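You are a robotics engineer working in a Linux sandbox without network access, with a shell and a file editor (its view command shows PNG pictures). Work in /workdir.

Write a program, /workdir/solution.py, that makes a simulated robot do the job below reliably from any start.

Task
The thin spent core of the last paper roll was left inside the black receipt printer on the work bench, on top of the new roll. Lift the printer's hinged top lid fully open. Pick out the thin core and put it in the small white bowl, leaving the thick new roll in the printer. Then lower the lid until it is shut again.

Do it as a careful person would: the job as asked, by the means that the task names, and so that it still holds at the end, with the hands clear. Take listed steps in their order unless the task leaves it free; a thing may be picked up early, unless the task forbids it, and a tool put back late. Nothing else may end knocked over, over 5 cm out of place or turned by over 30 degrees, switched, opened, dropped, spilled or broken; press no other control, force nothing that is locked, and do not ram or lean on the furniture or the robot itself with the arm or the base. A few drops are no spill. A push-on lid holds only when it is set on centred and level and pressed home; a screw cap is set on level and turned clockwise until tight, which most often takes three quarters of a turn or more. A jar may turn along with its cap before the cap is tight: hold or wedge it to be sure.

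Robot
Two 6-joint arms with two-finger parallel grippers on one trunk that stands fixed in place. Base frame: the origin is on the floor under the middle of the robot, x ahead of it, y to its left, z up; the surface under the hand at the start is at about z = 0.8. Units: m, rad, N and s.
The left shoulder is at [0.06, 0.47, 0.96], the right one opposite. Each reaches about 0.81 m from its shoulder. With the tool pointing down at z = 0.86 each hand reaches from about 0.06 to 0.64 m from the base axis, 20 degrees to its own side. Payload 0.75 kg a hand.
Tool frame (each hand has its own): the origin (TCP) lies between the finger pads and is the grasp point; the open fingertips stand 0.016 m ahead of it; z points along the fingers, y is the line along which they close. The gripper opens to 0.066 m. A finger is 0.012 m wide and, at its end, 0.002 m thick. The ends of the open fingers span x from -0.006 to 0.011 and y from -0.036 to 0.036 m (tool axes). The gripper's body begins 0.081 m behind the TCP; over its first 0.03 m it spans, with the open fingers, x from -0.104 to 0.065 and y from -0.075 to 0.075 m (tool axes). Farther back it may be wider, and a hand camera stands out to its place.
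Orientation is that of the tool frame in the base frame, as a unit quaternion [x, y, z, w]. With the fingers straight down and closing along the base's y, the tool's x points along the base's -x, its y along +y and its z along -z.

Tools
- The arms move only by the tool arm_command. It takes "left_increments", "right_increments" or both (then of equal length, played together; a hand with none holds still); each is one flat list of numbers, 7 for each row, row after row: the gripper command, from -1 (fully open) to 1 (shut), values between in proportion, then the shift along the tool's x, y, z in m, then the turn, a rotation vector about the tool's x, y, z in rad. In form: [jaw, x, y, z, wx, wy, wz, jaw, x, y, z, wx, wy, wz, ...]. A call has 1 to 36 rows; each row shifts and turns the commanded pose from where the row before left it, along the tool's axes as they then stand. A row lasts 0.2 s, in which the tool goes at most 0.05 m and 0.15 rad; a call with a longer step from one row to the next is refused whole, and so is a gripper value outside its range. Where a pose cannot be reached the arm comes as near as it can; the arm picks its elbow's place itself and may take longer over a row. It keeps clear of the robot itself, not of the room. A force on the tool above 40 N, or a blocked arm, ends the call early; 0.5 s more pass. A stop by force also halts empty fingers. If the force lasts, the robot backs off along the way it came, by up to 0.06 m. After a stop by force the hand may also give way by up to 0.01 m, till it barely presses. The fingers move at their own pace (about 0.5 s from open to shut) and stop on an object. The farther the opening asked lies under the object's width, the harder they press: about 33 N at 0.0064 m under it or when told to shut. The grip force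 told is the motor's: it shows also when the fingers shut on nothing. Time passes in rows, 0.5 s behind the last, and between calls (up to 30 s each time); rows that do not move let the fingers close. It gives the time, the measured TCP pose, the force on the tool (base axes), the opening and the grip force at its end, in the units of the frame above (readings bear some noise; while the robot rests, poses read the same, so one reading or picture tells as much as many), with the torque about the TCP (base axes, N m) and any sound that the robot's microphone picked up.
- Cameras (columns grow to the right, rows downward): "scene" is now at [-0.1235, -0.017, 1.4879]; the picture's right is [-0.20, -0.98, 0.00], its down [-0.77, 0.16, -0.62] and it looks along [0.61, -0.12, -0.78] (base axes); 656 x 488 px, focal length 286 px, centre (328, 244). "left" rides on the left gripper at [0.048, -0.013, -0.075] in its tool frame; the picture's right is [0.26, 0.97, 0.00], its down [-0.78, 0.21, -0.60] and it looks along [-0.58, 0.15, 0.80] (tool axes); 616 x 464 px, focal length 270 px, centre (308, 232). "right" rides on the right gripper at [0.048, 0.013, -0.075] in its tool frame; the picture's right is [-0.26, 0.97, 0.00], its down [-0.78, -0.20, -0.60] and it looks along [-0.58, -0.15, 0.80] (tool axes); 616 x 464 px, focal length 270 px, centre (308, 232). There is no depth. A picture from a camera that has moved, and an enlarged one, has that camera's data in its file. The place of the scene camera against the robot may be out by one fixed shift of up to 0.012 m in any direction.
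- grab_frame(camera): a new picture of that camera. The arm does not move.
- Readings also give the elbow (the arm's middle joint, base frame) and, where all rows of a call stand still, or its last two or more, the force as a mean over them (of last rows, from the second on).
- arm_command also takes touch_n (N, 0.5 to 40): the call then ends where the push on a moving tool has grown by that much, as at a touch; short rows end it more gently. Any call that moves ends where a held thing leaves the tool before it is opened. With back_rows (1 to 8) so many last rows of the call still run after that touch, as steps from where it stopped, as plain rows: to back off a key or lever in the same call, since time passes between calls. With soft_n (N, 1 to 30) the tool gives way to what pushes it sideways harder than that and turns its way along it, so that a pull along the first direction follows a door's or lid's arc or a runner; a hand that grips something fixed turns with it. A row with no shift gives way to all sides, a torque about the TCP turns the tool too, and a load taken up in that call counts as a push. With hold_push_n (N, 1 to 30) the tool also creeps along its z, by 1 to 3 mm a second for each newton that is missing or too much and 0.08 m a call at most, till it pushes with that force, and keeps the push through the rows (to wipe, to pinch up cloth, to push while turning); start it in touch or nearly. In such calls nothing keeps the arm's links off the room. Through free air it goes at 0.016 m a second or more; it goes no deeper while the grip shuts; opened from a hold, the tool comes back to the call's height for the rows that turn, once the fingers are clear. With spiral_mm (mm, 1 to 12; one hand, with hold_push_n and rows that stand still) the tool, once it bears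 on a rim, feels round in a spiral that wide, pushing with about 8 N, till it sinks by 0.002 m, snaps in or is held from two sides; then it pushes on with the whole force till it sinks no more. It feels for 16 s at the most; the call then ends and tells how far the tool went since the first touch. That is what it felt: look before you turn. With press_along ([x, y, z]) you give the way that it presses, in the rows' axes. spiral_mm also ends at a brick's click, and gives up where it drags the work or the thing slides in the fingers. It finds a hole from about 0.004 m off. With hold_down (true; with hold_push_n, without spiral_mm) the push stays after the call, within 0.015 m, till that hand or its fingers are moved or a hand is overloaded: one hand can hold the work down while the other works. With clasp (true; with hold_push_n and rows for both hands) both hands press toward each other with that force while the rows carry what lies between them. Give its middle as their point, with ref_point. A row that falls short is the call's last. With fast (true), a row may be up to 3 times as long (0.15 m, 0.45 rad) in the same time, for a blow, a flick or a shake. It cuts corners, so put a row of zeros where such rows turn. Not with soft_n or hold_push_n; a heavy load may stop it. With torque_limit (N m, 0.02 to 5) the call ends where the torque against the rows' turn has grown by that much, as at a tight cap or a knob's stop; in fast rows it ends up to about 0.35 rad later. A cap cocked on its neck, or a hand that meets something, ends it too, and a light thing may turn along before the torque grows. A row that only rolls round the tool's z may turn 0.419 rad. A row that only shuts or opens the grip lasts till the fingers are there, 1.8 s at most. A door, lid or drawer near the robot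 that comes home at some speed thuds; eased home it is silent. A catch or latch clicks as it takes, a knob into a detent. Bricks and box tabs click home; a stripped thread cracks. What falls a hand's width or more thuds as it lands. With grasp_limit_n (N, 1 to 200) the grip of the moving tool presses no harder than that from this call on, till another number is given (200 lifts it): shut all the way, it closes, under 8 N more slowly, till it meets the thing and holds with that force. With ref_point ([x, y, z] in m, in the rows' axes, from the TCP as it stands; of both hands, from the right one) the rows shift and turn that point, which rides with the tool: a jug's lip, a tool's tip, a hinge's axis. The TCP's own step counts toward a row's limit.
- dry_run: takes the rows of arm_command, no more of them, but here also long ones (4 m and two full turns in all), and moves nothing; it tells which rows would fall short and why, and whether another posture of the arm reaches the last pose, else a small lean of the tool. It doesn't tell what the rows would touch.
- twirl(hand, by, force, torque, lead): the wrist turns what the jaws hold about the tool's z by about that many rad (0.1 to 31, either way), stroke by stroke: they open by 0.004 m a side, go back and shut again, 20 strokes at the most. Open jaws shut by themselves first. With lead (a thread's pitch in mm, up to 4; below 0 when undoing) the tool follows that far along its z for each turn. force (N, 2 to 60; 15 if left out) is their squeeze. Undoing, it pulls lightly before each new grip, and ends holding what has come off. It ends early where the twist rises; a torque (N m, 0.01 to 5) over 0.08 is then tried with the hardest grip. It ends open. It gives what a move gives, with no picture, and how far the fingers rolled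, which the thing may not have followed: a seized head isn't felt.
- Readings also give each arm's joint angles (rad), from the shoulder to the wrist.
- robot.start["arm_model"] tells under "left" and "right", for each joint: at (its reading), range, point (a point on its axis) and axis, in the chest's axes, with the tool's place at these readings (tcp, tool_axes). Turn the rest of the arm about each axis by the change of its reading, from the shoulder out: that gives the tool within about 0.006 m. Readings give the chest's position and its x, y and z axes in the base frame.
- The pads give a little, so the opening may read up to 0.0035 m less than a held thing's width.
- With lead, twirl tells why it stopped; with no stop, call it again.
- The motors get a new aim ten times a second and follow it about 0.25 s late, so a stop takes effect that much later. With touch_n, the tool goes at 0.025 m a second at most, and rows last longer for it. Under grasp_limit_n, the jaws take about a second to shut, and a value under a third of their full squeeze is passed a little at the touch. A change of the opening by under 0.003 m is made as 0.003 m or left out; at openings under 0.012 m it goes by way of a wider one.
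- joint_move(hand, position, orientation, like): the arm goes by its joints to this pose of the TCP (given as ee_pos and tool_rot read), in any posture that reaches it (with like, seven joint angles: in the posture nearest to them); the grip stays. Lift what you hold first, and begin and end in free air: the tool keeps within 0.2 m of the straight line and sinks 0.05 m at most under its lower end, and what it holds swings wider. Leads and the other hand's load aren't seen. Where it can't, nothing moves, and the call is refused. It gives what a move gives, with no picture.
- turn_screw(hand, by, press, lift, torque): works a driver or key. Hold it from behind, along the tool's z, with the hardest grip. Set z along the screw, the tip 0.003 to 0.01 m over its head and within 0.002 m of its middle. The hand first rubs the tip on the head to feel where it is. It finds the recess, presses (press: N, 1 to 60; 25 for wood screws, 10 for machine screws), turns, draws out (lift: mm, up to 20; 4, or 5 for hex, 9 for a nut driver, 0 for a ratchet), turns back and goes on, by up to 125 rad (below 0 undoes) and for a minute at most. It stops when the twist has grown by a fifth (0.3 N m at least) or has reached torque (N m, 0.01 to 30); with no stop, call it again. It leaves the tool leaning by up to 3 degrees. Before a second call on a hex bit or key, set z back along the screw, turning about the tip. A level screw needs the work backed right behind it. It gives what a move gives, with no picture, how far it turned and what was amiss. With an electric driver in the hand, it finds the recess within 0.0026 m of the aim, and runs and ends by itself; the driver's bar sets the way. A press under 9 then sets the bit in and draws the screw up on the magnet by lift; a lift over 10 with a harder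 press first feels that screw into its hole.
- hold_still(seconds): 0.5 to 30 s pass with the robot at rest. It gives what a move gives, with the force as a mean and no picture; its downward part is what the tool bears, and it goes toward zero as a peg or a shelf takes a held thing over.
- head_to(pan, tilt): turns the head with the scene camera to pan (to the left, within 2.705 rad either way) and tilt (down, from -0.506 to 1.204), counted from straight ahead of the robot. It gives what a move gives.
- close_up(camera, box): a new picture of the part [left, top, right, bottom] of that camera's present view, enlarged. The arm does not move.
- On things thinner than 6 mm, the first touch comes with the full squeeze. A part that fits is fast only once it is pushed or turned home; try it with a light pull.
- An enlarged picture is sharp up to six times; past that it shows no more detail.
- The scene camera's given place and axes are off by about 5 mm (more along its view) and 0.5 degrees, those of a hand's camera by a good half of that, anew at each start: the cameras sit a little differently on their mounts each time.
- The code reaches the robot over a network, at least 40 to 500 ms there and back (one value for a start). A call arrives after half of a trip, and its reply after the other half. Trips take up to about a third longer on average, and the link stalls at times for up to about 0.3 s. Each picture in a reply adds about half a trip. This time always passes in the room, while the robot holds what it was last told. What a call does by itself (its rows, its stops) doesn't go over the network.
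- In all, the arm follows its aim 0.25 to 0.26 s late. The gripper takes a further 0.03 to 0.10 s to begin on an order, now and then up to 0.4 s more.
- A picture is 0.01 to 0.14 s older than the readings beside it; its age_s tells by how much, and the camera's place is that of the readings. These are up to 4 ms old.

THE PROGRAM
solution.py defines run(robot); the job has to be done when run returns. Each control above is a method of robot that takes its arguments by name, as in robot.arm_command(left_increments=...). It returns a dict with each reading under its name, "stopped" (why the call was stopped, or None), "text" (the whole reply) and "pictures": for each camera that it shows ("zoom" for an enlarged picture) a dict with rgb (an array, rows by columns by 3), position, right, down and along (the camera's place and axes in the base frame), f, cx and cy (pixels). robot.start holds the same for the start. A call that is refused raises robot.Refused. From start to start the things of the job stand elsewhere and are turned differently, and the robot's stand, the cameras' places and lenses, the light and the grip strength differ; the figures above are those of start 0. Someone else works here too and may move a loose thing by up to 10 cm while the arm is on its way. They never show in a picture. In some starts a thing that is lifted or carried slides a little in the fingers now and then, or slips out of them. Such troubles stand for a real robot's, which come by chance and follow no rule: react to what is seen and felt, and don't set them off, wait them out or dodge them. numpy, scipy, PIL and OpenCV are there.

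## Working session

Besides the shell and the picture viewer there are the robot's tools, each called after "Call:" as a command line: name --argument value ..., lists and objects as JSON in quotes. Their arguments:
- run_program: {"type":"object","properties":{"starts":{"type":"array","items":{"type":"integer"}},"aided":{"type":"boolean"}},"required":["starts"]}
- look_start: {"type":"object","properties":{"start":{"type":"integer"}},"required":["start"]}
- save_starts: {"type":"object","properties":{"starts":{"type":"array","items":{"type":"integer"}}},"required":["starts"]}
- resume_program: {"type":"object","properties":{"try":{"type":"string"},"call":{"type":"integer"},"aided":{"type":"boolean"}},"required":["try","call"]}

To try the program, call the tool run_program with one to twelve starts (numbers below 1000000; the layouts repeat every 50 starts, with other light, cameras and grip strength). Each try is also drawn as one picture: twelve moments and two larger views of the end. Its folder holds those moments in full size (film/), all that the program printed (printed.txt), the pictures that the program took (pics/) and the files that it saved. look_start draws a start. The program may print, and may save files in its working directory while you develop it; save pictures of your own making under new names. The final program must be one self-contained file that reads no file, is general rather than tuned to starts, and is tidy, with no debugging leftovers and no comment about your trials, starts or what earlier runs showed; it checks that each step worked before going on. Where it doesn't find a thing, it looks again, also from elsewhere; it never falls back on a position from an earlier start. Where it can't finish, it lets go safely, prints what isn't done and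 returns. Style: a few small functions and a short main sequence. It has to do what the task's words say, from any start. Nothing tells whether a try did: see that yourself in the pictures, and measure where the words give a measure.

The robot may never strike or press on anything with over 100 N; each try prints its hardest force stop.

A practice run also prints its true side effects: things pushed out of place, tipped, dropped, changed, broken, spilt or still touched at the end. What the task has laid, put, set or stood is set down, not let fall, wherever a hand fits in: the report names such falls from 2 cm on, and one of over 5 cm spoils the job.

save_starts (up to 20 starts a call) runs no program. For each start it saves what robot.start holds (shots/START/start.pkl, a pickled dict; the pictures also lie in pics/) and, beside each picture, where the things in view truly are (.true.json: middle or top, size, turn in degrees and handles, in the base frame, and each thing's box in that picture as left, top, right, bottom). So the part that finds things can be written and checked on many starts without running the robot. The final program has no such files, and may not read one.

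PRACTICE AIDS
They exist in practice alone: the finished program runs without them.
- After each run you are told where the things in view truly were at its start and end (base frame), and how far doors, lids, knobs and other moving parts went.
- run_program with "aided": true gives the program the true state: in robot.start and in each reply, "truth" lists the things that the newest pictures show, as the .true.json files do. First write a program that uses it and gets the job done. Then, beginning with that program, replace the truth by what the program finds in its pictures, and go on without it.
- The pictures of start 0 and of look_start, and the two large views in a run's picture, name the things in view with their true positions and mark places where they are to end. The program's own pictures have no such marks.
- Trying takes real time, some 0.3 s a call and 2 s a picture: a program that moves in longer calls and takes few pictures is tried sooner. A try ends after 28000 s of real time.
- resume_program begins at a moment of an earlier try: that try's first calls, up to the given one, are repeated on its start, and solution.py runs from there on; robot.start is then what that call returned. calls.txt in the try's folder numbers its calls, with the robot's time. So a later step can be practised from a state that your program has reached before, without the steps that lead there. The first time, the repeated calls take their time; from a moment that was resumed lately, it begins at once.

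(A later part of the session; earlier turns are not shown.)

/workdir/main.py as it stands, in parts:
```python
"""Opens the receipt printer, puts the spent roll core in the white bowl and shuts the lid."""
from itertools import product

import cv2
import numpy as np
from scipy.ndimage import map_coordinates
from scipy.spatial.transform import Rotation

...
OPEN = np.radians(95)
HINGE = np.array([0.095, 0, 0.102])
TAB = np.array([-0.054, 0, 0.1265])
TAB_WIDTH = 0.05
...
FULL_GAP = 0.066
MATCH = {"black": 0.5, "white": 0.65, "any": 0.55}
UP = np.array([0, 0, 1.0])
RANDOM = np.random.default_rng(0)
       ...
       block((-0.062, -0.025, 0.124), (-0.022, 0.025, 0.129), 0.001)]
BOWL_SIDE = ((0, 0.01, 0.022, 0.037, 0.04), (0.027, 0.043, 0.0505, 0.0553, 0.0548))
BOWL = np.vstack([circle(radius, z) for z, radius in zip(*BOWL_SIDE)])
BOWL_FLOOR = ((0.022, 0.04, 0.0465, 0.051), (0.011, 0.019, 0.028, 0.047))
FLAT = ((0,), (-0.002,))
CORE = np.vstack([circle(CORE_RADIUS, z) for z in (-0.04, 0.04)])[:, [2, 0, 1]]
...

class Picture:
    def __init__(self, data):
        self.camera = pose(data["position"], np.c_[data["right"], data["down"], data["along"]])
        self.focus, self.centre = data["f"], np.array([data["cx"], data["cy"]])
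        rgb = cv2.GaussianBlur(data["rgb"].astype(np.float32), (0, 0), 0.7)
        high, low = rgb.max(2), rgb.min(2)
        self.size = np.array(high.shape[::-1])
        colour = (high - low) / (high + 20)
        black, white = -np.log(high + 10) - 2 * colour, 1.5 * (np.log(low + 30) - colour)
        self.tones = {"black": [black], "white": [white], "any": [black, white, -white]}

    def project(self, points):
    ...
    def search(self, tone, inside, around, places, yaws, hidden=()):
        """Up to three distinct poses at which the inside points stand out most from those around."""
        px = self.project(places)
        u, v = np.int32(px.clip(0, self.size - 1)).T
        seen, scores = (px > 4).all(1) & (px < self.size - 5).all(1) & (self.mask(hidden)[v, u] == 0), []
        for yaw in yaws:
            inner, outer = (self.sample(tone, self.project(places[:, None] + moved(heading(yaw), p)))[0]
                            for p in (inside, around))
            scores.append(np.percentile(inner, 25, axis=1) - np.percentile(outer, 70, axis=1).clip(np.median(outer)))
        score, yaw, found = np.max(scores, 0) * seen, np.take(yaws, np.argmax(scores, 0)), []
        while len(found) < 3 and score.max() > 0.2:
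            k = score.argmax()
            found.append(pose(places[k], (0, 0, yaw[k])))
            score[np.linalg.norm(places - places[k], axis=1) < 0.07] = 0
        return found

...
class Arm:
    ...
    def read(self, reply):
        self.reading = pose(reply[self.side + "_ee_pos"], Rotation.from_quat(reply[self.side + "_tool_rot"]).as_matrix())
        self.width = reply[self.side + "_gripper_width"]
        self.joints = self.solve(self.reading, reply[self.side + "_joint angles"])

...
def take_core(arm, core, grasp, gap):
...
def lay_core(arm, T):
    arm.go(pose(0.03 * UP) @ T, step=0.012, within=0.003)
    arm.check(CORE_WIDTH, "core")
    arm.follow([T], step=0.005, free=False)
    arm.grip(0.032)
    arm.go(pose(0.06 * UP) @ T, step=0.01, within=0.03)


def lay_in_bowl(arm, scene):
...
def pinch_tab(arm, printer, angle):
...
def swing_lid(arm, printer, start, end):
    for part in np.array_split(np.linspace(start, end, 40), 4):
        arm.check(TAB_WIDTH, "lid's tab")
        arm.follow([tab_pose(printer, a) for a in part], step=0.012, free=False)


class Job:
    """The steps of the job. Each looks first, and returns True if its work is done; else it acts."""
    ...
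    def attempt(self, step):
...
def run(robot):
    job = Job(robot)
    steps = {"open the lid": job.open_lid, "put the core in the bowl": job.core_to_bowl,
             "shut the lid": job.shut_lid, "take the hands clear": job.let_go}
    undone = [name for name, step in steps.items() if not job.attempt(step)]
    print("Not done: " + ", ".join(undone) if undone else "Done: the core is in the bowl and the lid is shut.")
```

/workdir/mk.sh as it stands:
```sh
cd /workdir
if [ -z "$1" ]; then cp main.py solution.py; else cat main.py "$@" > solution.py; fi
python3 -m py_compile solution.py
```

```bash
cd /workdir && sed -i 's/score.max() > 0.2:/score.max() > 0.14:/' main.py && sed -n '/^class Head/,$p' main.py
```

```text
class Head:
    """The scene camera. Its frame, lifted so that the bench lies at BENCH, is the world frame."""

    def __init__(self, robot):
        self.robot, self.lift, self.wide = robot, 0.0, None

    def picture(self, data):
        picture = Picture(data)
        picture.camera[2, 3] += self.lift
        return picture

    def zoom(self, parts):
        px = self.wide.project(np.vstack(parts))
        middle, half = (px.min(0) + px.max(0)) / 2, np.maximum(np.ptp(px, axis=0) / 2 + 14, 45)
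        box = np.r_[np.maximum(middle - half, 0), np.minimum(middle + half, self.wide.size)]
        return self.picture(self.robot.close_up(camera="scene", box=[int(v) for v in box])["pictures"]["zoom"])

    def views(self):
        """New pictures, first from where the head is and then from elsewhere."""
        for pan in (None, 0.45, -0.45, 0):
            if pan is not None:
                self.robot.head_to(pan=pan, tilt=0.85)
            self.wide = self.picture(self.robot.grab_frame(camera="scene")["pictures"]["scene"])
            yield self.wide

    def find_printer(self):
        """The printer's pose and its lid's angle."""
        inside = np.vstack([grid((-0.09, 0.09), (-0.06, 0.07), 0.122, 0.03),
                            [(-0.095, y, z) for y in (-0.05, 0, 0.05) for z in (0.02, 0.05, 0.08)]])
        around = np.array([(x, y, 0.122) for x in (-0.08, -0.03, 0.02, 0.07) for y in (-0.11, 0.11)]
                          + [(-0.12, y, 0) for y in (-0.06, -0.02, 0.02, 0.06)])
        for view in self.views():
            best, found = 0.62, None
            for T in view.search("black", inside, around, work_area(BENCH, 0.012), np.radians(range(-30, 31, 15))):
                picture = self.zoom(printer_shape(T, 0) + printer_shape(T, OPEN))
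                for angle in np.radians([0, 60, 88]):
                    x, share = picture.fit("black", lambda x: printer_shape(shifted(T, x), angle + x[4]),
                                           (0.015, 0.015, 0.008, 0.15, 0.15 if angle else 0.004), reach=40)
                    if share > best:
                        best, found, height = share, (pose(-x[2] * UP) @ shifted(T, x), angle + x[4]), x[2]
                if best > 0.72:
                    break
            if found:
                self.lift -= height
                return found
        raise Trouble("the printer is not in sight")

    def find_white(self, points, sigma, guesses):
        """The pose of a white thing with this hull, or None; guesses(view) lists where it may be."""
        for view in self.views():
            for T in guesses(view):
                x, share = self.zoom([moved(T, points)]).fit("white", lambda x: [moved(shifted(T, x), points)], sigma)
                if share > 0.77:
                    return shifted(T, x)
        return None

    def find_bowl(self):
        inside, around = np.vstack([circle(0.042, 0.04, 12), circle(0.02, 0.04, 6)]), circle(0.072, 0.035, 16)
        bowl = self.find_white(BOWL, (0.01, 0.01, 0.001, 0.001),
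                               lambda view: view.search("white", inside, around, work_area(BENCH, 0.008), [0]))
        if bowl is None:
            raise Trouble("the bowl is not in sight")
        return bowl

    def find_core(self, places, hidden=()):
        return self.find_white(CORE, (0.01, 0.01, 0.003, 0.2), lambda view: view.search_bar(places, 0.032, 0.022, hidden))

    def sees_core_in(self, bowl):
        places = moved(bowl, grid((-0.016, 0.017), (-0.016, 0.017), 0.027, 0.004))
        return bool(self.zoom([moved(bowl, BOWL)]).search_bar(places, 0.024, 0.016))


class Arm:
    """One arm, moved in the world frame: its readings are corrected by what its own camera sees."""

    def __init__(self, robot, side):
        self.robot, self.side, start = robot, side, robot.start
        self.model = {key: np.array(value, float) for key, value in start["arm_model"][side].items()}
        self.model["range"][3, 0] = 0.35  # a straighter elbow could turn inside out
        self.chest = pose(start["chest position"], np.transpose(start["chest axes"]))
        self.read(start)
        self.sign = 1 if side == "left" else -1
        self.command, self.gap, self.held, self.resting = self.reading, FULL_GAP, None, False
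        self.mount = inv(self.reading) @ Picture(start["pictures"][side]).camera
        self.shift, self.twist = np.zeros(3), np.eye(4)
        self.lag = np.array([[-0.002, -0.024, 0, -0.01, -0.004, -0.006, -0.003], [0.002, 0.01, 0, 0.005, 0.002, 0.004, 0.003]])
        self.way = np.zeros(7, int)

    def read(self, reply):
        self.reading = pose(reply[self.side + "_ee_pos"], Rotation.from_quat(reply[self.side + "_tool_rot"]).as_matrix())
        self.width = reply[self.side + "_gripper_width"]
        self.joints = self.solve(self.reading, reply[self.side + "_joint angles"])

    @property
    def tool(self):
        return pose(self.shift) @ self.reading @ self.twist

    def as_read(self, T):
        return pose(-self.shift) @ T @ self.twist.T

    def forward(self, joints):
        """The tool's pose at these joint angles, and its Jacobian."""
        m, T, axes, points = self.model, self.chest, [], []
        turns = Rotation.from_rotvec(m["axis"] * (joints - m["at"])[:, None]).as_matrix()
        for axis, point, R in zip(m["axis"], m["point"], turns):
            axes.append(T[:3, :3] @ axis)
            points.append(moved(T, point))
            T = T @ pose(point - R @ point, R)
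        T = T @ pose(m["tcp"], Rotation.from_matrix(m["tool_axes"].T).as_matrix())
        return T, np.c_[np.cross(axes, T[:3, 3] - points), axes].T

    def solve(self, T, joints):
        """The joint angles near the given ones that come nearest to the pose T (as read)."""
        joints, (low, high) = np.array(joints, float), self.model["range"].T
        for _ in range(30):
            now, J = self.forward(joints)
            error = np.r_[T[:3, 3] - now[:3, 3], turn_of(T @ inv(now))]
            if np.abs(error).max() < 5e-5:
                break
            J = J * np.where(error @ J > 0, joints < high, joints > low)
            change = J.T @ np.linalg.solve(J @ J.T + (1e-5 + error @ error) * np.eye(6), error)
            joints = np.clip(joints + change, low, high)
        return joints

    def reaches(self, *poses):
        """Whether all poses are within easy reach: elbow and wrist bent, no joint at its end."""
        joints = np.array([0.8, 0.4, 0, 1.2, 0, 1.0, 0])
        for T in map(self.as_read, poses):
            joints = self.solve(T, joints)
            if (np.abs(self.forward(joints)[0] - T).max() > 0.002 or joints[3] < 0.55 or joints[5] < 0.25
                    or np.abs(joints[4::2]).max() > 2.6):
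                return False
        return True

    def play(self, rows, **options):
        """Sends rows of increments; False if the robot stopped them."""
        for first in range(0, len(rows), 36):
            flat = [float(v) for row in rows[first:first + 36] for v in (1 - 2 * self.gap / FULL_GAP, *row)]
            reply = self.robot.arm_command(**{self.side + "_increments": flat}, **options)
            self.read(reply)
            if reply["stopped"]:
                self.command = self.reading
                return False
        return True

    def follow(self, poses, step=0.025, free=True):
        """Moves through the poses. Each joint is aimed ahead by its friction's lag, which free moves measure."""
        rows, here, joints, turned_at, self.resting = [], self.reading, self.joints, self.joints, False
        for target in map(self.as_read, poses):
            for here in between(here, target, step):
                joints = self.solve(here, joints)
                moving = np.abs(joints - turned_at) > 0.002
                self.way = np.where(moving, joints > turned_at, self.way)
                turned_at = np.where(moving, joints, turned_at)
                aim = joints + self.lag[self.way, range(7)]
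                for T in between(self.command, self.forward(aim)[0], 0.036):
                    D, self.command = inv(self.command) @ T, T
                    rows.append([*D[:3, 3], *turn_of(D)])
        done = self.play(rows + [[0] * 6])
        if done and free:
            self.lag[self.way, range(7)] = np.clip(aim - self.joints, -0.06, 0.04)
        return done

    def go(self, *poses, step=0.025, within=0.01):
        """Moves through free air and corrects until the tool rests near the last pose."""
        for _ in range(4):
            if not self.follow(poses, step):
                raise Trouble(f"the {self.side} arm was stopped on its way")
            if np.linalg.norm(self.tool[:3, 3] - poses[-1][:3, 3]) < within:
                return
            poses, step = poses[-1:], 0.005

    def grip(self, gap, force=200):
        self.gap = gap
        self.play([[0] * 6] * 2, grasp_limit_n=force)

    def holds(self, width):
        return self.gap == 0 and self.play([[0] * 6]) and abs(self.width - width) < 0.004

    def check(self, width, name):
        if not self.holds(width):
            raise Trouble(f"the {name} is not in the {self.side} hand")

    def picture(self):
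        """A new picture of the hand's camera, in the tool's frame."""
        picture = Picture(self.robot.grab_frame(camera=self.side)["pictures"][self.side])
        picture.camera = self.mount
        return picture

    def find_fingers(self):
        """Corrects the camera's place on the hand by where it sees the fingertips."""
        fingers = finger_shape(self.width)
        x, share = self.picture().fit("black", lambda x: [f + x for f in fingers[:2]], [0.003] * 3, fingers[2:], 30)
        if share > MATCH["black"]:
            self.mount = pose(-x) @ self.mount

    def find_held(self):
        """Measures anew how the core lies in the fingers."""
        def placed(x):
            return pose(x[:3], (0, x[3], 0)) @ self.held @ heading(x[4])
        self.check(CORE_WIDTH, "core")
        x, share = self.picture().fit("any", lambda x: core_shape(placed(x)), (0.006, 0.0015, 0.006, 0.22, 0.06),
                                      finger_shape(self.width), 100, 10)
        if share > 0.68:
            self.held = placed(x)

    def sight(self, doubt, name, tone, parts):
        """Corrects the tool's pose by a picture of a thing whose place is known; tells by how far."""
        def shape(x):
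            return [moved(inv(pose(x[:3]) @ self.tool @ pose(turn=x[3:])), p) for p in parts]
        hidden = finger_shape(self.width) + ([moved(self.held, CORE)] if self.gap == 0 else [])
        x, share = self.picture().fit(tone, shape, [doubt] * 3 + [4 * doubt] * 3, hidden, 30 + 4000 * doubt, int(1200 * doubt))
        self.shift, self.twist = self.shift + x[:3], self.twist @ pose(turn=x[3:])
        if share < MATCH[tone] or np.linalg.norm(self.shift) > 0.055:
            self.shift, self.twist = np.zeros(3), np.eye(4)
            raise Trouble(f"the {self.side} hand does not see the {name} where it was")
        return np.linalg.norm(x[:3])

    def close_in(self, T, doubt, *thing):
        """Goes to T and corrects by sight, until a picture changes less than the doubt (m)."""
        for _ in range(3):
            self.go(T, step=2 * doubt, within=min(doubt, 0.005))
            if self.sight(doubt, *thing) < doubt:
                return

    def travel(self, T, height=0.9):
        """Goes to T by rising, moving level at this height at least, and sinking."""
        height = max(height, self.tool[2, 3], T[2, 3])
        self.go(*[pose((height - P[2, 3]) * UP) @ P for P in (self.tool, T)], T)

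    def park(self):
        """Lets go, rises clear and goes to the side."""
        if self.resting and self.gap == FULL_GAP:
            return
        if self.gap < FULL_GAP:
            self.grip(FULL_GAP)
        risen = pose(max(0.05 * (self.tool[2, 3] < 1.12), 1.03 - self.tool[2, 3]) * UP) @ self.tool
        back = pose((max(-0.08, min(0, 0.3 - risen[0, 3])), 0, 0)) @ risen
        self.follow([risen, back], step=0.02, free=False)
        self.go(pose((0.3, 0.44 * self.sign, 1.1)) @ heading(-0.1 * self.sign) @ pointing(80), step=0.035, within=0.05)
        self.resting, self.shift, self.twist = True, np.zeros(3), np.eye(4)
        self.find_fingers()


def clearance(poses, hand, printer, angle, bowl):
    """How far these points of the hand keep off the bench, the bowl's wall and the printer in all poses."""
    hand = np.vstack([moved(T, hand) for T in poses])
    x, y, z = moved(inv(bowl), hand).T
    rooms = [z, np.hypot(np.hypot(x, y) - np.interp(z, *BOWL_SIDE), (z - BOWL_SIDE[0][-1]).clip(0))]
    for frame, parts in ((printer, BODY), (printer @ lid_turn(angle), LID)):
        local = moved(inv(frame), hand)
        rooms += [np.maximum(part.min(0) - local, local - part.max(0)).max(1) for part in parts]
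    return np.min(rooms)


def approach(grasp):
    """The way to a grasp: high over the stand-off, then the stand-off."""
    stand_off = pose(0.02 * UP - 0.05 * grasp[:3, 2] * (1, 1, 0)) @ grasp @ pose((0, 0, -0.06))
    return [pose(max(0, 0.97 - stand_off[2, 3]) * UP) @ stand_off, stand_off]


def core_grasp(arm, core, scene):
    """The core's pose with its -x end toward the hand, a tool pose that takes it across its axis and the
    opening for that, or None. In a tight spot the hand opens less, leans, or takes the core near its end."""
    tight = [(-0.008, -0.024), (0.046, 0.032), (0, 15, -15, 30, -30)]
    if core[2, 3] > BENCH + 0.12:
        tight = [choices[:1] for choices in tight]
    plans, hands = [], {gap: hand_points(gap) for gap in tight[1]}
    for along, gap, lean, pitch, skew, turn in product(*tight, (55, 70, 85, 45), (0, 8, -8), (0, np.pi)):
        spot = core @ heading(turn) @ pose((along, 0, 0.002), np.radians([lean + skew / 2, 0, 0.8 * skew]))
        T = spot @ pointing(pitch) @ pose((-0.004, 0, -0.005))
        T = T @ pose((0, 0, -min(abs(T[2, 1]) * gap / 2, 0.005)))
        way = [T, pose(0.012 * UP) @ T, pose(0.04 * UP) @ T, *approach(T)]
        plans.append((min(clearance(way, hands[gap], *scene), 0.005), way, (core @ heading(turn), T, gap)))
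    plans.sort(key=lambda plan: -plan[0])
    return next((plan for room, way, plan in plans if room > 0.001 and arm.reaches(way[0], *way[2:])), None)


def take_core(arm, core, grasp, gap):
    arm.gap = gap
    high, stand_off = approach(grasp)
    near, nearer = (pose(0.012 * UP) @ grasp @ pose((0, 0, -back)) for back in (0.035, 0.005))
    arm.go(high, within=0.05)
    for T, doubt in ((stand_off, 0.012), (near, 0.005), (nearer, 0.003)):
        arm.close_in(T, doubt, "core", "any", core_shape(core))
    arm.follow([grasp], step=0.004, free=False)
    arm.grip(0, 12)
    seen = inv(arm.tool) @ core
    arm.held = pose(seen[:3, 3] * (1, 0, 1), (0, -np.arctan2(seen[2, 0], seen[0, 0]), 0))
    arm.check(CORE_WIDTH, "core")
    arm.go(pose(0.045 * UP) @ grasp, step=0.008, within=0.015)
    arm.find_held()


def laying_pose(arm, place, floor, scene, headings=(90, 65, 115, 40)):
    """A tool pose that holds the core just over a place; floor gives heights by distance from it."""
    level = np.degrees(np.arccos(abs(arm.held[2, 0])))
    for tilt, across in product((0, 10, -10, 20, -20), headings):
        T = heading(-arm.sign * np.radians(across)) @ pointing(np.clip(level, 52, 85) + tilt)
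        T = pose(-(T @ arm.held)[:3, 3]) @ T
        points = moved(T, np.vstack([moved(arm.held, CORE), *finger_shape(0.03)[:2]]))
        T = pose(place + UP * np.max(np.interp(np.hypot(*points.T[:2]), *floor) - points[:, 2])) @ T
        if clearance([T], hand_points(0.032), *scene) > 0.003 and arm.reaches(T, pose(0.08 * UP) @ T):
            return T
    raise Trouble(f"the {arm.side} hand cannot get the core to {place.round(2)}")


def lay_core(arm, T):
    arm.go(pose(0.03 * UP) @ T, step=0.012, within=0.003)
    arm.check(CORE_WIDTH, "core")
    arm.follow([T], step=0.005, free=False)
    arm.grip(0.032)
    arm.go(pose(0.06 * UP) @ T, step=0.01, within=0.03)


def lay_in_bowl(arm, scene):
    bowl = scene[2]
    T = laying_pose(arm, bowl[:3, 3], BOWL_FLOOR, scene)
    for height, back, doubt in ((0.06, 0.07, 0.012), (0.035, 0, 0.005)):
        over = pose(height * UP - back * T[:3, 2] * (1, 1, 0)) @ T
        arm.travel(over)
        arm.find_held()
        arm.close_in(over, doubt, "bowl", "white", [moved(bowl, BOWL)])
        T = laying_pose(arm, bowl[:3, 3], BOWL_FLOOR, scene)
    lay_core(arm, T)


def hand_over_pose(left, right, scene):
    """Where the left hand can lay the core on the bare bench for the right hand, best square to its edge."""
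    printer, _, bowl = scene
    spots = grid((printer[0, 3] - 0.2, printer[0, 3] - 0.03), (-0.16, 0.17), BENCH, 0.02)
    spots = sorted(spots, key=lambda p: np.hypot(p[0] - printer[0, 3] + 0.11, p[1]))
    for across, spot in product((0, 90), spots):
        poses = [pose(spot + 0.025 * UP) @ heading(-arm.sign * np.radians(across)) @ pointing(55) for arm in (left, right)]
        if (np.linalg.norm(spot - bowl[:3, 3]) > 0.115 and clearance(poses, hand_points(0.08), *scene) > 0.012
                and left.reaches(poses[0]) and right.reaches(pose((0.015, 0.015, 0)) @ poses[1])):
            return laying_pose(left, spot, FLAT, scene, [across])
    raise Trouble("there is no room on the bench to pass the core on")


def tab_pose(printer, angle):
    return printer @ pose(moved(lid_turn(angle), TAB)) @ pointing(35) @ pose(-FINGERTIP)


def pinch_tab(arm, printer, angle):
    raised, back = np.sin(angle), -printer[:3, 0]
    target = pose(-0.003 * raised * back) @ tab_pose(printer, angle)
    for distance, height, doubt in ((0.11 + 0.05 * raised, 0.06 - 0.08 * raised, 0.012),
                                    (0.035 + 0.03 * raised, 0.03 - 0.02 * raised, 0.006)):
        arm.close_in(pose(distance * back + height * UP) @ target, doubt, "printer", "black", printer_shape(printer, angle))
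    arm.go(pose(0.02 * back + 0.028 * UP) @ target, pose(0.012 * UP) @ target, step=0.008, within=0.002)
    arm.follow([pose(-0.003 * (1 - raised) * UP) @ target], step=0.004, free=False)
    arm.grip(0, 20)


def swing_lid(arm, printer, start, end):
    for part in np.array_split(np.linspace(start, end, 40), 4):
        arm.check(TAB_WIDTH, "lid's tab")
        arm.follow([tab_pose(printer, a) for a in part], step=0.012, free=False)


class Job:
    """The steps of the job. Each looks first, and returns True if its work is done; else it acts."""

    def __init__(self, robot):
        self.head, self.left, self.right = Head(robot), Arm(robot, "left"), Arm(robot, "right")
        self.refused = robot.Refused
        self.printer = self.angle = self.bowl = None

    @property
    def scene(self):
        return self.printer, self.angle, self.bowl

    def attempt(self, step):
        for _ in range(7):
            try:
                self.make_way()
                if step():
                    return True
            except (Trouble, self.refused) as trouble:
                print("Trying again:", trouble)
        return False

    def waiting_pose(self):
        place = np.array([self.printer[0, 3] - 0.08, max(self.bowl[1, 3] - 0.22, -0.5), BENCH])
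        return laying_pose(self.right, place, FLAT, self.scene)

    def make_way(self):
        """Takes both hands out of the head's view; the right one keeps the core, low over the bench."""
        left, right = self.left, self.right
        if left.holds(CORE_WIDTH):
            T = hand_over_pose(left, right, self.scene)
            left.travel(pose(0.05 * UP) @ T)
            lay_core(left, T)
        left.park()
        if right.holds(CORE_WIDTH) and not right.resting:
            right.travel(pose(0.035 * UP) @ self.waiting_pose())
            right.resting = True
        if not right.holds(CORE_WIDTH):
            right.park()

    def let_go(self):
        """Lays down a core that is still held and takes the hands clear."""
        if self.right.holds(CORE_WIDTH):
            lay_core(self.right, self.waiting_pose())
        self.right.park()
        return True

    def fetch(self, core):
        for arm in (self.right, self.left):
            plan = core_grasp(arm, core, self.scene)
            if plan:
                return take_core(arm, *plan)
        raise Trouble("neither hand can get at the core")

    def move_lid(self, goal, beyond):
        if abs(self.angle - goal) < np.radians(4):
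            return True
        pinch_tab(self.left, self.printer, self.angle)
        swing_lid(self.left, self.printer, self.angle, goal + beyond)

    def open_lid(self):
        """A core that lies on the lid would fall off it, so it is taken up first."""
        self.printer, self.angle = self.head.find_printer()
        if self.angle < 0.2 and not self.right.holds(CORE_WIDTH):
            self.bowl = self.head.find_bowl()
            core = self.head.find_core(moved(self.printer, grid((-0.095, 0.1), (-0.07, 0.075), 0.137, 0.005)))
            if core is not None:
                return self.fetch(core)
        return self.move_lid(OPEN, 0.06)

    def core_to_bowl(self):
        arm, self.bowl = self.right, self.head.find_bowl()
        if arm.holds(CORE_WIDTH):
            return lay_in_bowl(arm, self.scene)
        if self.head.sees_core_in(self.bowl):
            return True
        self.printer, self.angle = self.head.find_printer()
        bench = grid(self.printer[0, 3] + (-0.25, 0.2), (-0.55, 0.55), BENCH + CORE_RADIUS, 0.006)
        core = self.head.find_core(bench, printer_shape(self.printer, self.angle) + [moved(self.bowl, BOWL)])
        if core is None:
            raise Trouble("the core is not in sight")
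        self.fetch(core)

    def shut_lid(self):
        self.printer, self.angle = self.head.find_printer()
        return self.move_lid(0, -0.015)


def run(robot):
    job = Job(robot)
    steps = {"open the lid": job.open_lid, "put the core in the bowl": job.core_to_bowl,
             "shut the lid": job.shut_lid, "take the hands clear": job.let_go}
    undone = [name for name, step in steps.items() if not job.attempt(step)]
    print("Not done: " + ", ".join(undone) if undone else "Done: the core is in the bowl and the lid is shut.")
```

```bash
cd /workdir && cp main.py main_v6.py && python3 - <<'EOF'
s=open('main.py').read()
def rep(a,b):
    global s
    assert s.count(a)==1,(s.count(a),a)
    s=s.replace(a,b)
rep('''"""Opens the receipt printer, puts the spent roll core in the white bowl and shuts the lid."""
''','''"""Opens the receipt printer, puts the spent roll core in the white bowl and shuts the lid.

Things are found by fitting their outlines to the edges in a picture: first by the head, then from
close by with the hand's camera. The left hand works the lid, and the right hand serves the bowl.
The core is looked for on the lid and on the bench; it is not picked out of the paper bay.
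"""
''')
rep('''HINGE = np.array([0.095, 0, 0.102])
''','''HINGE = np.array([0.095, 0, 0.102])  # from the middle of the printer's foot, x to its back
''')
rep('''MATCH = {"black": 0.5, "white": 0.65, "any": 0.55}
''','''MATCH = {"black": 0.5, "white": 0.65, "any": 0.55}  # share of an outline that a hand's camera must confirm
''')
rep('''BOWL_SIDE = ((0, 0.01, 0.022, 0.037, 0.04), (0.027, 0.043, 0.0505, 0.0553, 0.0548))
''','''BOWL_SIDE = ((0, 0.01, 0.022, 0.037, 0.04), (0.027, 0.043, 0.0505, 0.0553, 0.0548))  # heights, radii
''')
rep('''BOWL_FLOOR = ((0.022, 0.04, 0.0465, 0.051), (0.011, 0.019, 0.028, 0.047))
''','''BOWL_FLOOR = ((0.022, 0.04, 0.0465, 0.051), (0.011, 0.019, 0.028, 0.047))  # radii, heights
''')
rep('''class Picture:
''','''class Picture:
    """A picture with its camera. Shapes are lists of convex parts, each given by its hull points."""

''')
rep('''def take_core(arm, core, grasp, gap):
''','''def take_core(arm, core, grasp, gap):
    """Closes in on the core by sight, grips it lightly and lifts it."""
''')
rep('''def lay_core(arm, T):
''','''def lay_core(arm, T):
    """Sets the core down, lets go and rises."""
''')
rep('''def lay_in_bowl(arm, scene):
''','''def lay_in_bowl(arm, scene):
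    """Closes in on the bowl by sight and sets the core down in it."""
''')
rep('''def pinch_tab(arm, printer, angle):
''','''def pinch_tab(arm, printer, angle):
    """Closes in on the lid's tab by sight and pinches it by its sides."""
''')
rep('''def swing_lid(arm, printer, start, end):
''','''def swing_lid(arm, printer, start, end):
    """Leads the tab round the hinge, checking the grip on the way."""
''')
rep('''    def attempt(self, step):
''','''    def attempt(self, step):
        """Repeats a step until it sees that its work is done."""
''')
rep('''        """Takes both hands out of the head's view; the right one keeps the core, low over the bench."""
''','''        """Takes both hands out of the head's view. The left one passes a core on by way of the bench;
        the right one keeps it, low over the bench."""
''')
a=s.index('def run(robot):')
s=s[:a]+'''def run(robot):
    job = Job(robot)
    steps = {"open the lid": job.open_lid, "put the core in the bowl": job.core_to_bowl, "shut the lid": job.shut_lid}
    undone = list(dropwhile(lambda name: job.attempt(steps[name]), steps))
    if not job.attempt(job.let_go):
        undone.append("take the hands clear")
    print("Not done: " + ", ".join(undone) if undone else "Done: the core is in the bowl and the lid is shut.")
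'''
rep('from itertools import product','from itertools import dropwhile, product')
open('main.py','w').write(s)
EOF
awk 'length>125{print FILENAME": "FNR": "length}' main.py; python3 -m pyflakes main.py 2>&1 | head; bash mk.sh && cmp main.py solution.py && wc -l solution.py
```

```text
main.py: 333: 127
main.py: 459: 127
python3.13: No module named pyflakes
710 solution.py
```

```bash
cd /workdir && cat mk.sh && wc -l main.py solution.py && diff main.py solution.py && echo same; cat main.py | sed -n 1,360p
```

```text
cd /workdir
if [ -z "$1" ]; then cp main.py solution.py; else cat main.py "$@" > solution.py; fi
python3 -m py_compile solution.py
  710 main.py
  710 solution.py
 1420 total
same
"""Opens the receipt printer, puts the spent roll core in the white bowl and shuts the lid.

Things are found by fitting their outlines to the edges in a picture: first by the head, then from
close by with the hand's camera. The left hand works the lid, and the right hand serves the bowl.
The core is looked for on the lid and on the bench; it is not picked out of the paper bay.
"""
from itertools import dropwhile, product

import cv2
import numpy as np
from scipy.ndimage import map_coordinates
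from scipy.spatial.transform import Rotation

BENCH = 0.8
OPEN = np.radians(95)
HINGE = np.array([0.095, 0, 0.102])  # from the middle of the printer's foot, x to its back
TAB = np.array([-0.054, 0, 0.1265])
TAB_WIDTH = 0.05
CORE_RADIUS = 0.011
CORE_WIDTH = 2 * CORE_RADIUS
FINGERTIP = np.array([0.004, 0, 0.013])
FULL_GAP = 0.066
MATCH = {"black": 0.5, "white": 0.65, "any": 0.55}  # share of an outline that a hand's camera must confirm
UP = np.array([0, 0, 1.0])
RANDOM = np.random.default_rng(0)
inv = np.linalg.inv


class Trouble(Exception):
    """A step did not work."""


def pose(place=(0, 0, 0), turn=(0, 0, 0)):
    """A 4 x 4 transform from a position and a rotation vector or matrix."""
    T = np.eye(4)
    T[:3, :3] = turn if np.ndim(turn) == 2 else Rotation.from_rotvec(turn).as_matrix()
    T[:3, 3] = place
    return T


def moved(T, points):
    return np.asarray(points) @ T[:3, :3].T + T[:3, 3]


def turn_of(T):
    return Rotation.from_matrix(T[:3, :3]).as_rotvec()


def between(A, B, step):
    """Evenly spaced poses after A up to B, at most step (m) and 4 * step (rad) apart."""
    D = inv(A) @ B
    n = int(max(np.linalg.norm(D[:3, 3]) / step, np.linalg.norm(turn_of(D)) / step / 4)) + 1
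    return [A @ pose(D[:3, 3] * k / n, turn_of(D) * k / n) for k in range(1, n + 1)]


def pointing(pitch):
    """The tool's orientation with the fingers along +x, pitched down by so many degrees."""
    return pose(turn=(0, np.radians(90 + pitch), 0))


def heading(angle):
    return pose(turn=(0, 0, angle))


def shifted(T, x):
    return pose(x[:3]) @ T @ heading(x[3])


def block(low, high, radius, upright=False):
    """Hull points of a box with rounded edges (upright: only the vertical ones)."""
    arc = np.radians([0, 30, 60, 90])
    corner = np.array([[np.cos(a) * np.cos(b), np.sin(a) * np.cos(b), 1 if upright else np.sin(b)]
                       for a in arc for b in ([0] if upright else arc)])
    middle, half = np.add(low, high) / 2, np.subtract(high, low) / 2
    return np.vstack([middle + (half + radius * (corner - 1)) * (i, j, k)
                      for i in (-1, 1) for j in (-1, 1) for k in (-1, 1)])


def circle(radius, z, n=32):
    a = np.linspace(0, 2 * np.pi, n, endpoint=False)
    return np.c_[radius * np.cos(a), radius * np.sin(a), np.full(n, z)]


def lid_turn(angle):
    return pose(HINGE, (0, angle, 0)) @ pose(-HINGE)


BODY = [block((-0.095, -0.07, 0.004), (0.095, 0.07, 0.1), 0.012, upright=True),
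        block((-0.094, -0.069, 0.1), (-0.048, 0.069, 0.122), 0.005)]
LID = [block((-0.045, -0.0697, 0.102), (0.094, 0.0697, 0.122), 0.005),
       block((-0.062, -0.025, 0.124), (-0.022, 0.025, 0.129), 0.001)]
BOWL_SIDE = ((0, 0.01, 0.022, 0.037, 0.04), (0.027, 0.043, 0.0505, 0.0553, 0.0548))  # heights, radii
BOWL = np.vstack([circle(radius, z) for z, radius in zip(*BOWL_SIDE)])
BOWL_FLOOR = ((0.022, 0.04, 0.0465, 0.051), (0.011, 0.019, 0.028, 0.047))  # radii, heights
FLAT = ((0,), (-0.002,))
CORE = np.vstack([circle(CORE_RADIUS, z) for z in (-0.04, 0.04)])[:, [2, 0, 1]]


def printer_shape(T, angle):
    return [moved(T, p) for p in BODY] + [moved(T @ lid_turn(angle), p) for p in LID]


def core_shape(T):
    """The core, and the mouth of its bore at the -x end."""
    return [moved(T, CORE), moved(T, circle(0.006, -0.04)[:, [2, 0, 1]])]


def finger_shape(gap):
    """Both fingers' tapered ends, then their roots, in the tool's frame."""
    def section(z, xs, ys):
        return [(x, gap / 2 + y, z) for x in xs for y in ys]
    waist = section(-0.024, (-0.015, 0.0164), (0.0038, 0.02))
    end = np.array(section(0.016, (-0.001, 0.0085), (0, 0.002)) + waist)
    root = np.array(section(-0.07, (-0.035, 0.025), (0.004, 0.04)) + waist)
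    return [end, end * (1, -1, 1), root, root * (1, -1, 1)]


def hand_points(gap):
    """Points along the fingers' edges, from where they grip, and over the gripper's body."""
    edges = [np.linspace(part[:4], part[4:], 16)[4 * (k < 2):].reshape(-1, 3) for k, part in enumerate(finger_shape(gap))]
    return np.vstack(edges + [grid((-0.104, 0.07), (-0.075, 0.08), z, 0.0168) for z in (-0.081, -0.11, -0.14)])


class Picture:
    """A picture with its camera. Shapes are lists of convex parts, each given by its hull points."""

    def __init__(self, data):
        self.camera = pose(data["position"], np.c_[data["right"], data["down"], data["along"]])
        self.focus, self.centre = data["f"], np.array([data["cx"], data["cy"]])
        rgb = cv2.GaussianBlur(data["rgb"].astype(np.float32), (0, 0), 0.7)
        high, low = rgb.max(2), rgb.min(2)
        self.size = np.array(high.shape[::-1])
        colour = (high - low) / (high + 20)
        black, white = -np.log(high + 10) - 2 * colour, 1.5 * (np.log(low + 30) - colour)
        self.tones = {"black": [black], "white": [white], "any": [black, white, -white]}

    def project(self, points):
        p = moved(inv(self.camera), points)
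        return self.centre + self.focus * p[..., :2] / np.maximum(p[..., 2:], 0.005)

    def sample(self, tone, pixels):
        at = [pixels[..., 1], pixels[..., 0]]
        return np.array([map_coordinates(layer, at, order=1, mode="nearest") for layer in self.tones[tone]])

    def mask(self, parts):
        mask = np.zeros(self.size[::-1], np.uint8)
        for part in parts:
            hull = cv2.convexHull(np.int32(self.project(part).clip(-8000, 8000) * 16))
            cv2.fillConvexPoly(mask, hull, 1, shift=4)
        return mask

    def outline(self, parts, hidden):
        """Samples of the visible outline: two point indices, the blend between them, the outward normal.
        A flat part is a mark on the surface of the others, which do not cover it."""
        masks = self.mask(parts), cv2.dilate(self.mask(hidden), np.ones((11, 11), np.uint8))
        found, first = [], 0
        for part in parts:
            covered = masks[1] if np.linalg.matrix_rank(part - part[0], 1e-6) < 3 else masks[0] | masks[1]
            px = self.project(part)
            a = cv2.convexHull(np.float32(px), returnPoints=False)[:, 0]
            b = np.roll(a, -1)
            length = np.linalg.norm(px[b] - px[a], axis=1) + 1e-9
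            run = np.r_[0, np.cumsum(length)]
            s = np.arange(0, run[-1], 4)
            k = np.searchsorted(run, s, "right") - 1
            blend, side = ((s - run[k]) / length[k])[:, None], (px[b] - px[a])[k]
            normal = side[:, ::-1] * (1, -1) / length[k, None]
            at = px[a[k]] + blend * side
            u, v = np.int32((at + 3 * normal).clip(0, self.size - 1) + 0.5).T
            keep = (at > 4).all(1) & (at < self.size - 5).all(1) & (covered[v, u] == 0)
            found.append([column[keep] for column in (a[k] + first, b[k] + first, blend, normal)])
            first += len(part)
        return [np.concatenate(column) for column in zip(*found)]

    def edges(self, tone, at, normal, reach):
        """Offsets and strengths of the four strongest falls of the tone along each normal."""
        s = np.arange(-reach - 2, reach + 2.1, 0.5)
        line = self.sample(tone, at[:, None] + s[:, None] * normal[:, None])
        fall, s = (line[..., :-7] - line[..., 7:]).max(0), s[:-7] + 1.75
        before, peak, after = fall[:, :-2], fall[:, 1:-1], fall[:, 2:]
        offset = s[1:-1] + 0.25 * (before - after) / np.minimum(before + after - 2 * peak, -1e-6)
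        strength = np.maximum(peak, 0) * ((peak >= before) & (peak > after))
        best = np.argsort(-strength, 1)[:, :4]
        return np.take_along_axis(offset, best, 1), np.tanh(np.take_along_axis(strength, best, 1) / 0.4) ** 2

    def settle(self, tone, shape, z, hidden, reach):
        """Improves z, in units of its spread, until shape(z) lies on edges; also gives the share that does."""
        for window, spread, fine in ((reach, 1, 3), (reach * 0.6, 0.6, 1.5), (reach * 0.3, 0.3, 1), (5, 0, 0.8)):
            a, b, blend, normal = self.outline(shape(z), hidden)
            if len(a) < 12:
                return z, 0.0
            points = [self.project(np.vstack(shape(z + e))) for e in np.eye(len(z) + 1, len(z), -1) / 100]
            at, *nudged = [p[a] + blend * (p[b] - p[a]) for p in points]
            J = 100 * ((np.array(nudged) - at) * normal).sum(2)
            offset, strength = self.edges(tone, at, normal, window)
            tries = spread * np.vstack([0 * z, RANDOM.standard_normal((30, len(z)))])
            for scale in np.geomspace(max(window / 6, fine), fine, 9):
                miss = offset - (tries @ J)[..., None]
                weight = strength / (1 + (miss / scale / 2) ** 2) ** 2
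                miss, weight = np.take_along_axis(miss, weight.argmax(2)[..., None], 2), weight.max(2)
                JW = J * weight[:, None] / (3 * scale) ** 2
                tries += np.linalg.solve(JW @ J.T + np.eye(len(z)), JW @ miss - (z + tries)[..., None])[..., 0]
            step = tries[(weight.mean(1) - 0.004 * ((z + tries) ** 2).sum(1)).argmax()]
            z = z + step
        return z, (strength / (1 + ((offset - (step @ J)[:, None]) / 5) ** 2) ** 2).max(1).mean()

    def fit(self, tone, shape, sigma, hidden=(), reach=60, starts=3):
        """The x near 0 (spread: sigma) that lays shape(x) on the picture's edges, and the share that matches."""
        fits = []
        for z in np.vstack([np.zeros(len(sigma)), RANDOM.standard_normal((starts - 1, len(sigma)))]):
            fits.append(self.settle(tone, lambda z: shape(z * sigma), z, hidden, reach))
            if fits[-1][1] > 0.85:
                break
        z, share = max(fits, key=lambda fit: fit[1] - 0.004 * fit[0] @ fit[0])
        return z * sigma, share

    def search(self, tone, inside, around, places, yaws, hidden=()):
        """Up to three distinct poses at which the inside points stand out most from those around."""
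        px = self.project(places)
        u, v = np.int32(px.clip(0, self.size - 1)).T
        seen, scores = (px > 4).all(1) & (px < self.size - 5).all(1) & (self.mask(hidden)[v, u] == 0), []
        for yaw in yaws:
            inner, outer = (self.sample(tone, self.project(places[:, None] + moved(heading(yaw), p)))[0]
                            for p in (inside, around))
            scores.append(np.percentile(inner, 25, axis=1) - np.percentile(outer, 70, axis=1).clip(np.median(outer)))
        score, yaw, found = np.max(scores, 0) * seen, np.take(yaws, np.argmax(scores, 0)), []
        while len(found) < 3 and score.max() > 0.14:
            k = score.argmax()
            found.append(pose(places[k], (0, 0, yaw[k])))
            score[np.linalg.norm(places - places[k], axis=1) < 0.07] = 0
        return found

    def search_bar(self, places, length, beside, hidden=()):
        """Poses of white bars: bright for this length either way, darker that far beside."""
        axis = np.linspace(-length, length, 7)[:, None] * (1, 0, 0)
        around = np.vstack([axis + (0, beside, 0), axis - (0, beside, 0)])
        return self.search("white", axis, around, places, np.radians(range(0, 180, 12)), hidden)


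def grid(xs, ys, z, step):
    return np.array([(x, y, z) for x in np.arange(*xs, step) for y in np.arange(*ys, step)])


def work_area(z, step):
    return grid((0.15, 0.7), (-0.55, 0.55), z, step)


class Head:
    """The scene camera. Its frame, lifted so that the bench lies at BENCH, is the world frame."""

    def __init__(self, robot):
        self.robot, self.lift, self.wide = robot, 0.0, None

    def picture(self, data):
        picture = Picture(data)
        picture.camera[2, 3] += self.lift
        return picture

    def zoom(self, parts):
        px = self.wide.project(np.vstack(parts))
        middle, half = (px.min(0) + px.max(0)) / 2, np.maximum(np.ptp(px, axis=0) / 2 + 14, 45)
        box = np.r_[np.maximum(middle - half, 0), np.minimum(middle + half, self.wide.size)]
        return self.picture(self.robot.close_up(camera="scene", box=[int(v) for v in box])["pictures"]["zoom"])

    def views(self):
        """New pictures, first from where the head is and then from elsewhere."""
        for pan in (None, 0.45, -0.45, 0):
            if pan is not None:
                self.robot.head_to(pan=pan, tilt=0.85)
            self.wide = self.picture(self.robot.grab_frame(camera="scene")["pictures"]["scene"])
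            yield self.wide

    def find_printer(self):
        """The printer's pose and its lid's angle."""
        inside = np.vstack([grid((-0.09, 0.09), (-0.06, 0.07), 0.122, 0.03),
                            [(-0.095, y, z) for y in (-0.05, 0, 0.05) for z in (0.02, 0.05, 0.08)]])
        around = np.array([(x, y, 0.122) for x in (-0.08, -0.03, 0.02, 0.07) for y in (-0.11, 0.11)]
                          + [(-0.12, y, 0) for y in (-0.06, -0.02, 0.02, 0.06)])
        for view in self.views():
            best, found = 0.62, None
            for T in view.search("black", inside, around, work_area(BENCH, 0.012), np.radians(range(-30, 31, 15))):
                picture = self.zoom(printer_shape(T, 0) + printer_shape(T, OPEN))
                for angle in np.radians([0, 60, 88]):
                    x, share = picture.fit("black", lambda x: printer_shape(shifted(T, x), angle + x[4]),
                                           (0.015, 0.015, 0.008, 0.15, 0.15 if angle else 0.004), reach=40)
                    if share > best:
                        best, found, height = share, (pose(-x[2] * UP) @ shifted(T, x), angle + x[4]), x[2]
                if best > 0.72:
                    break
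            if found:
                self.lift -= height
                return found
        raise Trouble("the printer is not in sight")

    def find_white(self, points, sigma, guesses):
        """The pose of a white thing with this hull, or None; guesses(view) lists where it may be."""
        for view in self.views():
            for T in guesses(view):
                x, share = self.zoom([moved(T, points)]).fit("white", lambda x: [moved(shifted(T, x), points)], sigma)
                if share > 0.77:
                    return shifted(T, x)
        return None

    def find_bowl(self):
        inside, around = np.vstack([circle(0.042, 0.04, 12), circle(0.02, 0.04, 6)]), circle(0.072, 0.035, 16)
        bowl = self.find_white(BOWL, (0.01, 0.01, 0.001, 0.001),
                               lambda view: view.search("white", inside, around, work_area(BENCH, 0.008), [0]))
        if bowl is None:
            raise Trouble("the bowl is not in sight")
        return bowl

    def find_core(self, places, hidden=()):
        return self.find_white(CORE, (0.01, 0.01, 0.003, 0.2), lambda view: view.search_bar(places, 0.032, 0.022, hidden))

    def sees_core_in(self, bowl):
        places = moved(bowl, grid((-0.016, 0.017), (-0.016, 0.017), 0.027, 0.004))
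        return bool(self.zoom([moved(bowl, BOWL)]).search_bar(places, 0.024, 0.016))


class Arm:
    """One arm, moved in the world frame: its readings are corrected by what its own camera sees."""

    def __init__(self, robot, side):
        self.robot, self.side, start = robot, side, robot.start
        self.model = {key: np.array(value, float) for key, value in start["arm_model"][side].items()}
        self.model["range"][3, 0] = 0.35  # a straighter elbow could turn inside out
        self.chest = pose(start["chest position"], np.transpose(start["chest axes"]))
        self.read(start)
        self.sign = 1 if side == "left" else -1
        self.command, self.gap, self.held, self.resting = self.reading, FULL_GAP, None, False
        self.mount = inv(self.reading) @ Picture(start["pictures"][side]).camera
        self.shift, self.twist = np.zeros(3), np.eye(4)
        self.lag = np.array([[-0.002, -0.024, 0, -0.01, -0.004, -0.006, -0.003], [0.002, 0.01, 0, 0.005, 0.002, 0.004, 0.003]])
        self.way = np.zeros(7, int)

    def read(self, reply):
        self.reading = pose(reply[self.side + "_ee_pos"], Rotation.from_quat(reply[self.side + "_tool_rot"]).as_matrix())
        self.width = reply[self.side + "_gripper_width"]
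        self.joints = self.solve(self.reading, reply[self.side + "_joint angles"])

    @property
    def tool(self):
        return pose(self.shift) @ self.reading @ self.twist

    def as_read(self, T):
        return pose(-self.shift) @ T @ self.twist.T

    def forward(self, joints):
        """The tool's pose at these joint angles, and its Jacobian."""
        m, T, axes, points = self.model, self.chest, [], []
        turns = Rotation.from_rotvec(m["axis"] * (joints - m["at"])[:, None]).as_matrix()
        for axis, point, R in zip(m["axis"], m["point"], turns):
            axes.append(T[:3, :3] @ axis)
            points.append(moved(T, point))
            T = T @ pose(point - R @ point, R)
        T = T @ pose(m["tcp"], Rotation.from_matrix(m["tool_axes"].T).as_matrix())
        return T, np.c_[np.cross(axes, T[:3, 3] - points), axes].T

    def solve(self, T, joints):
        """The joint angles near the given ones that come nearest to the pose T (as read)."""
```

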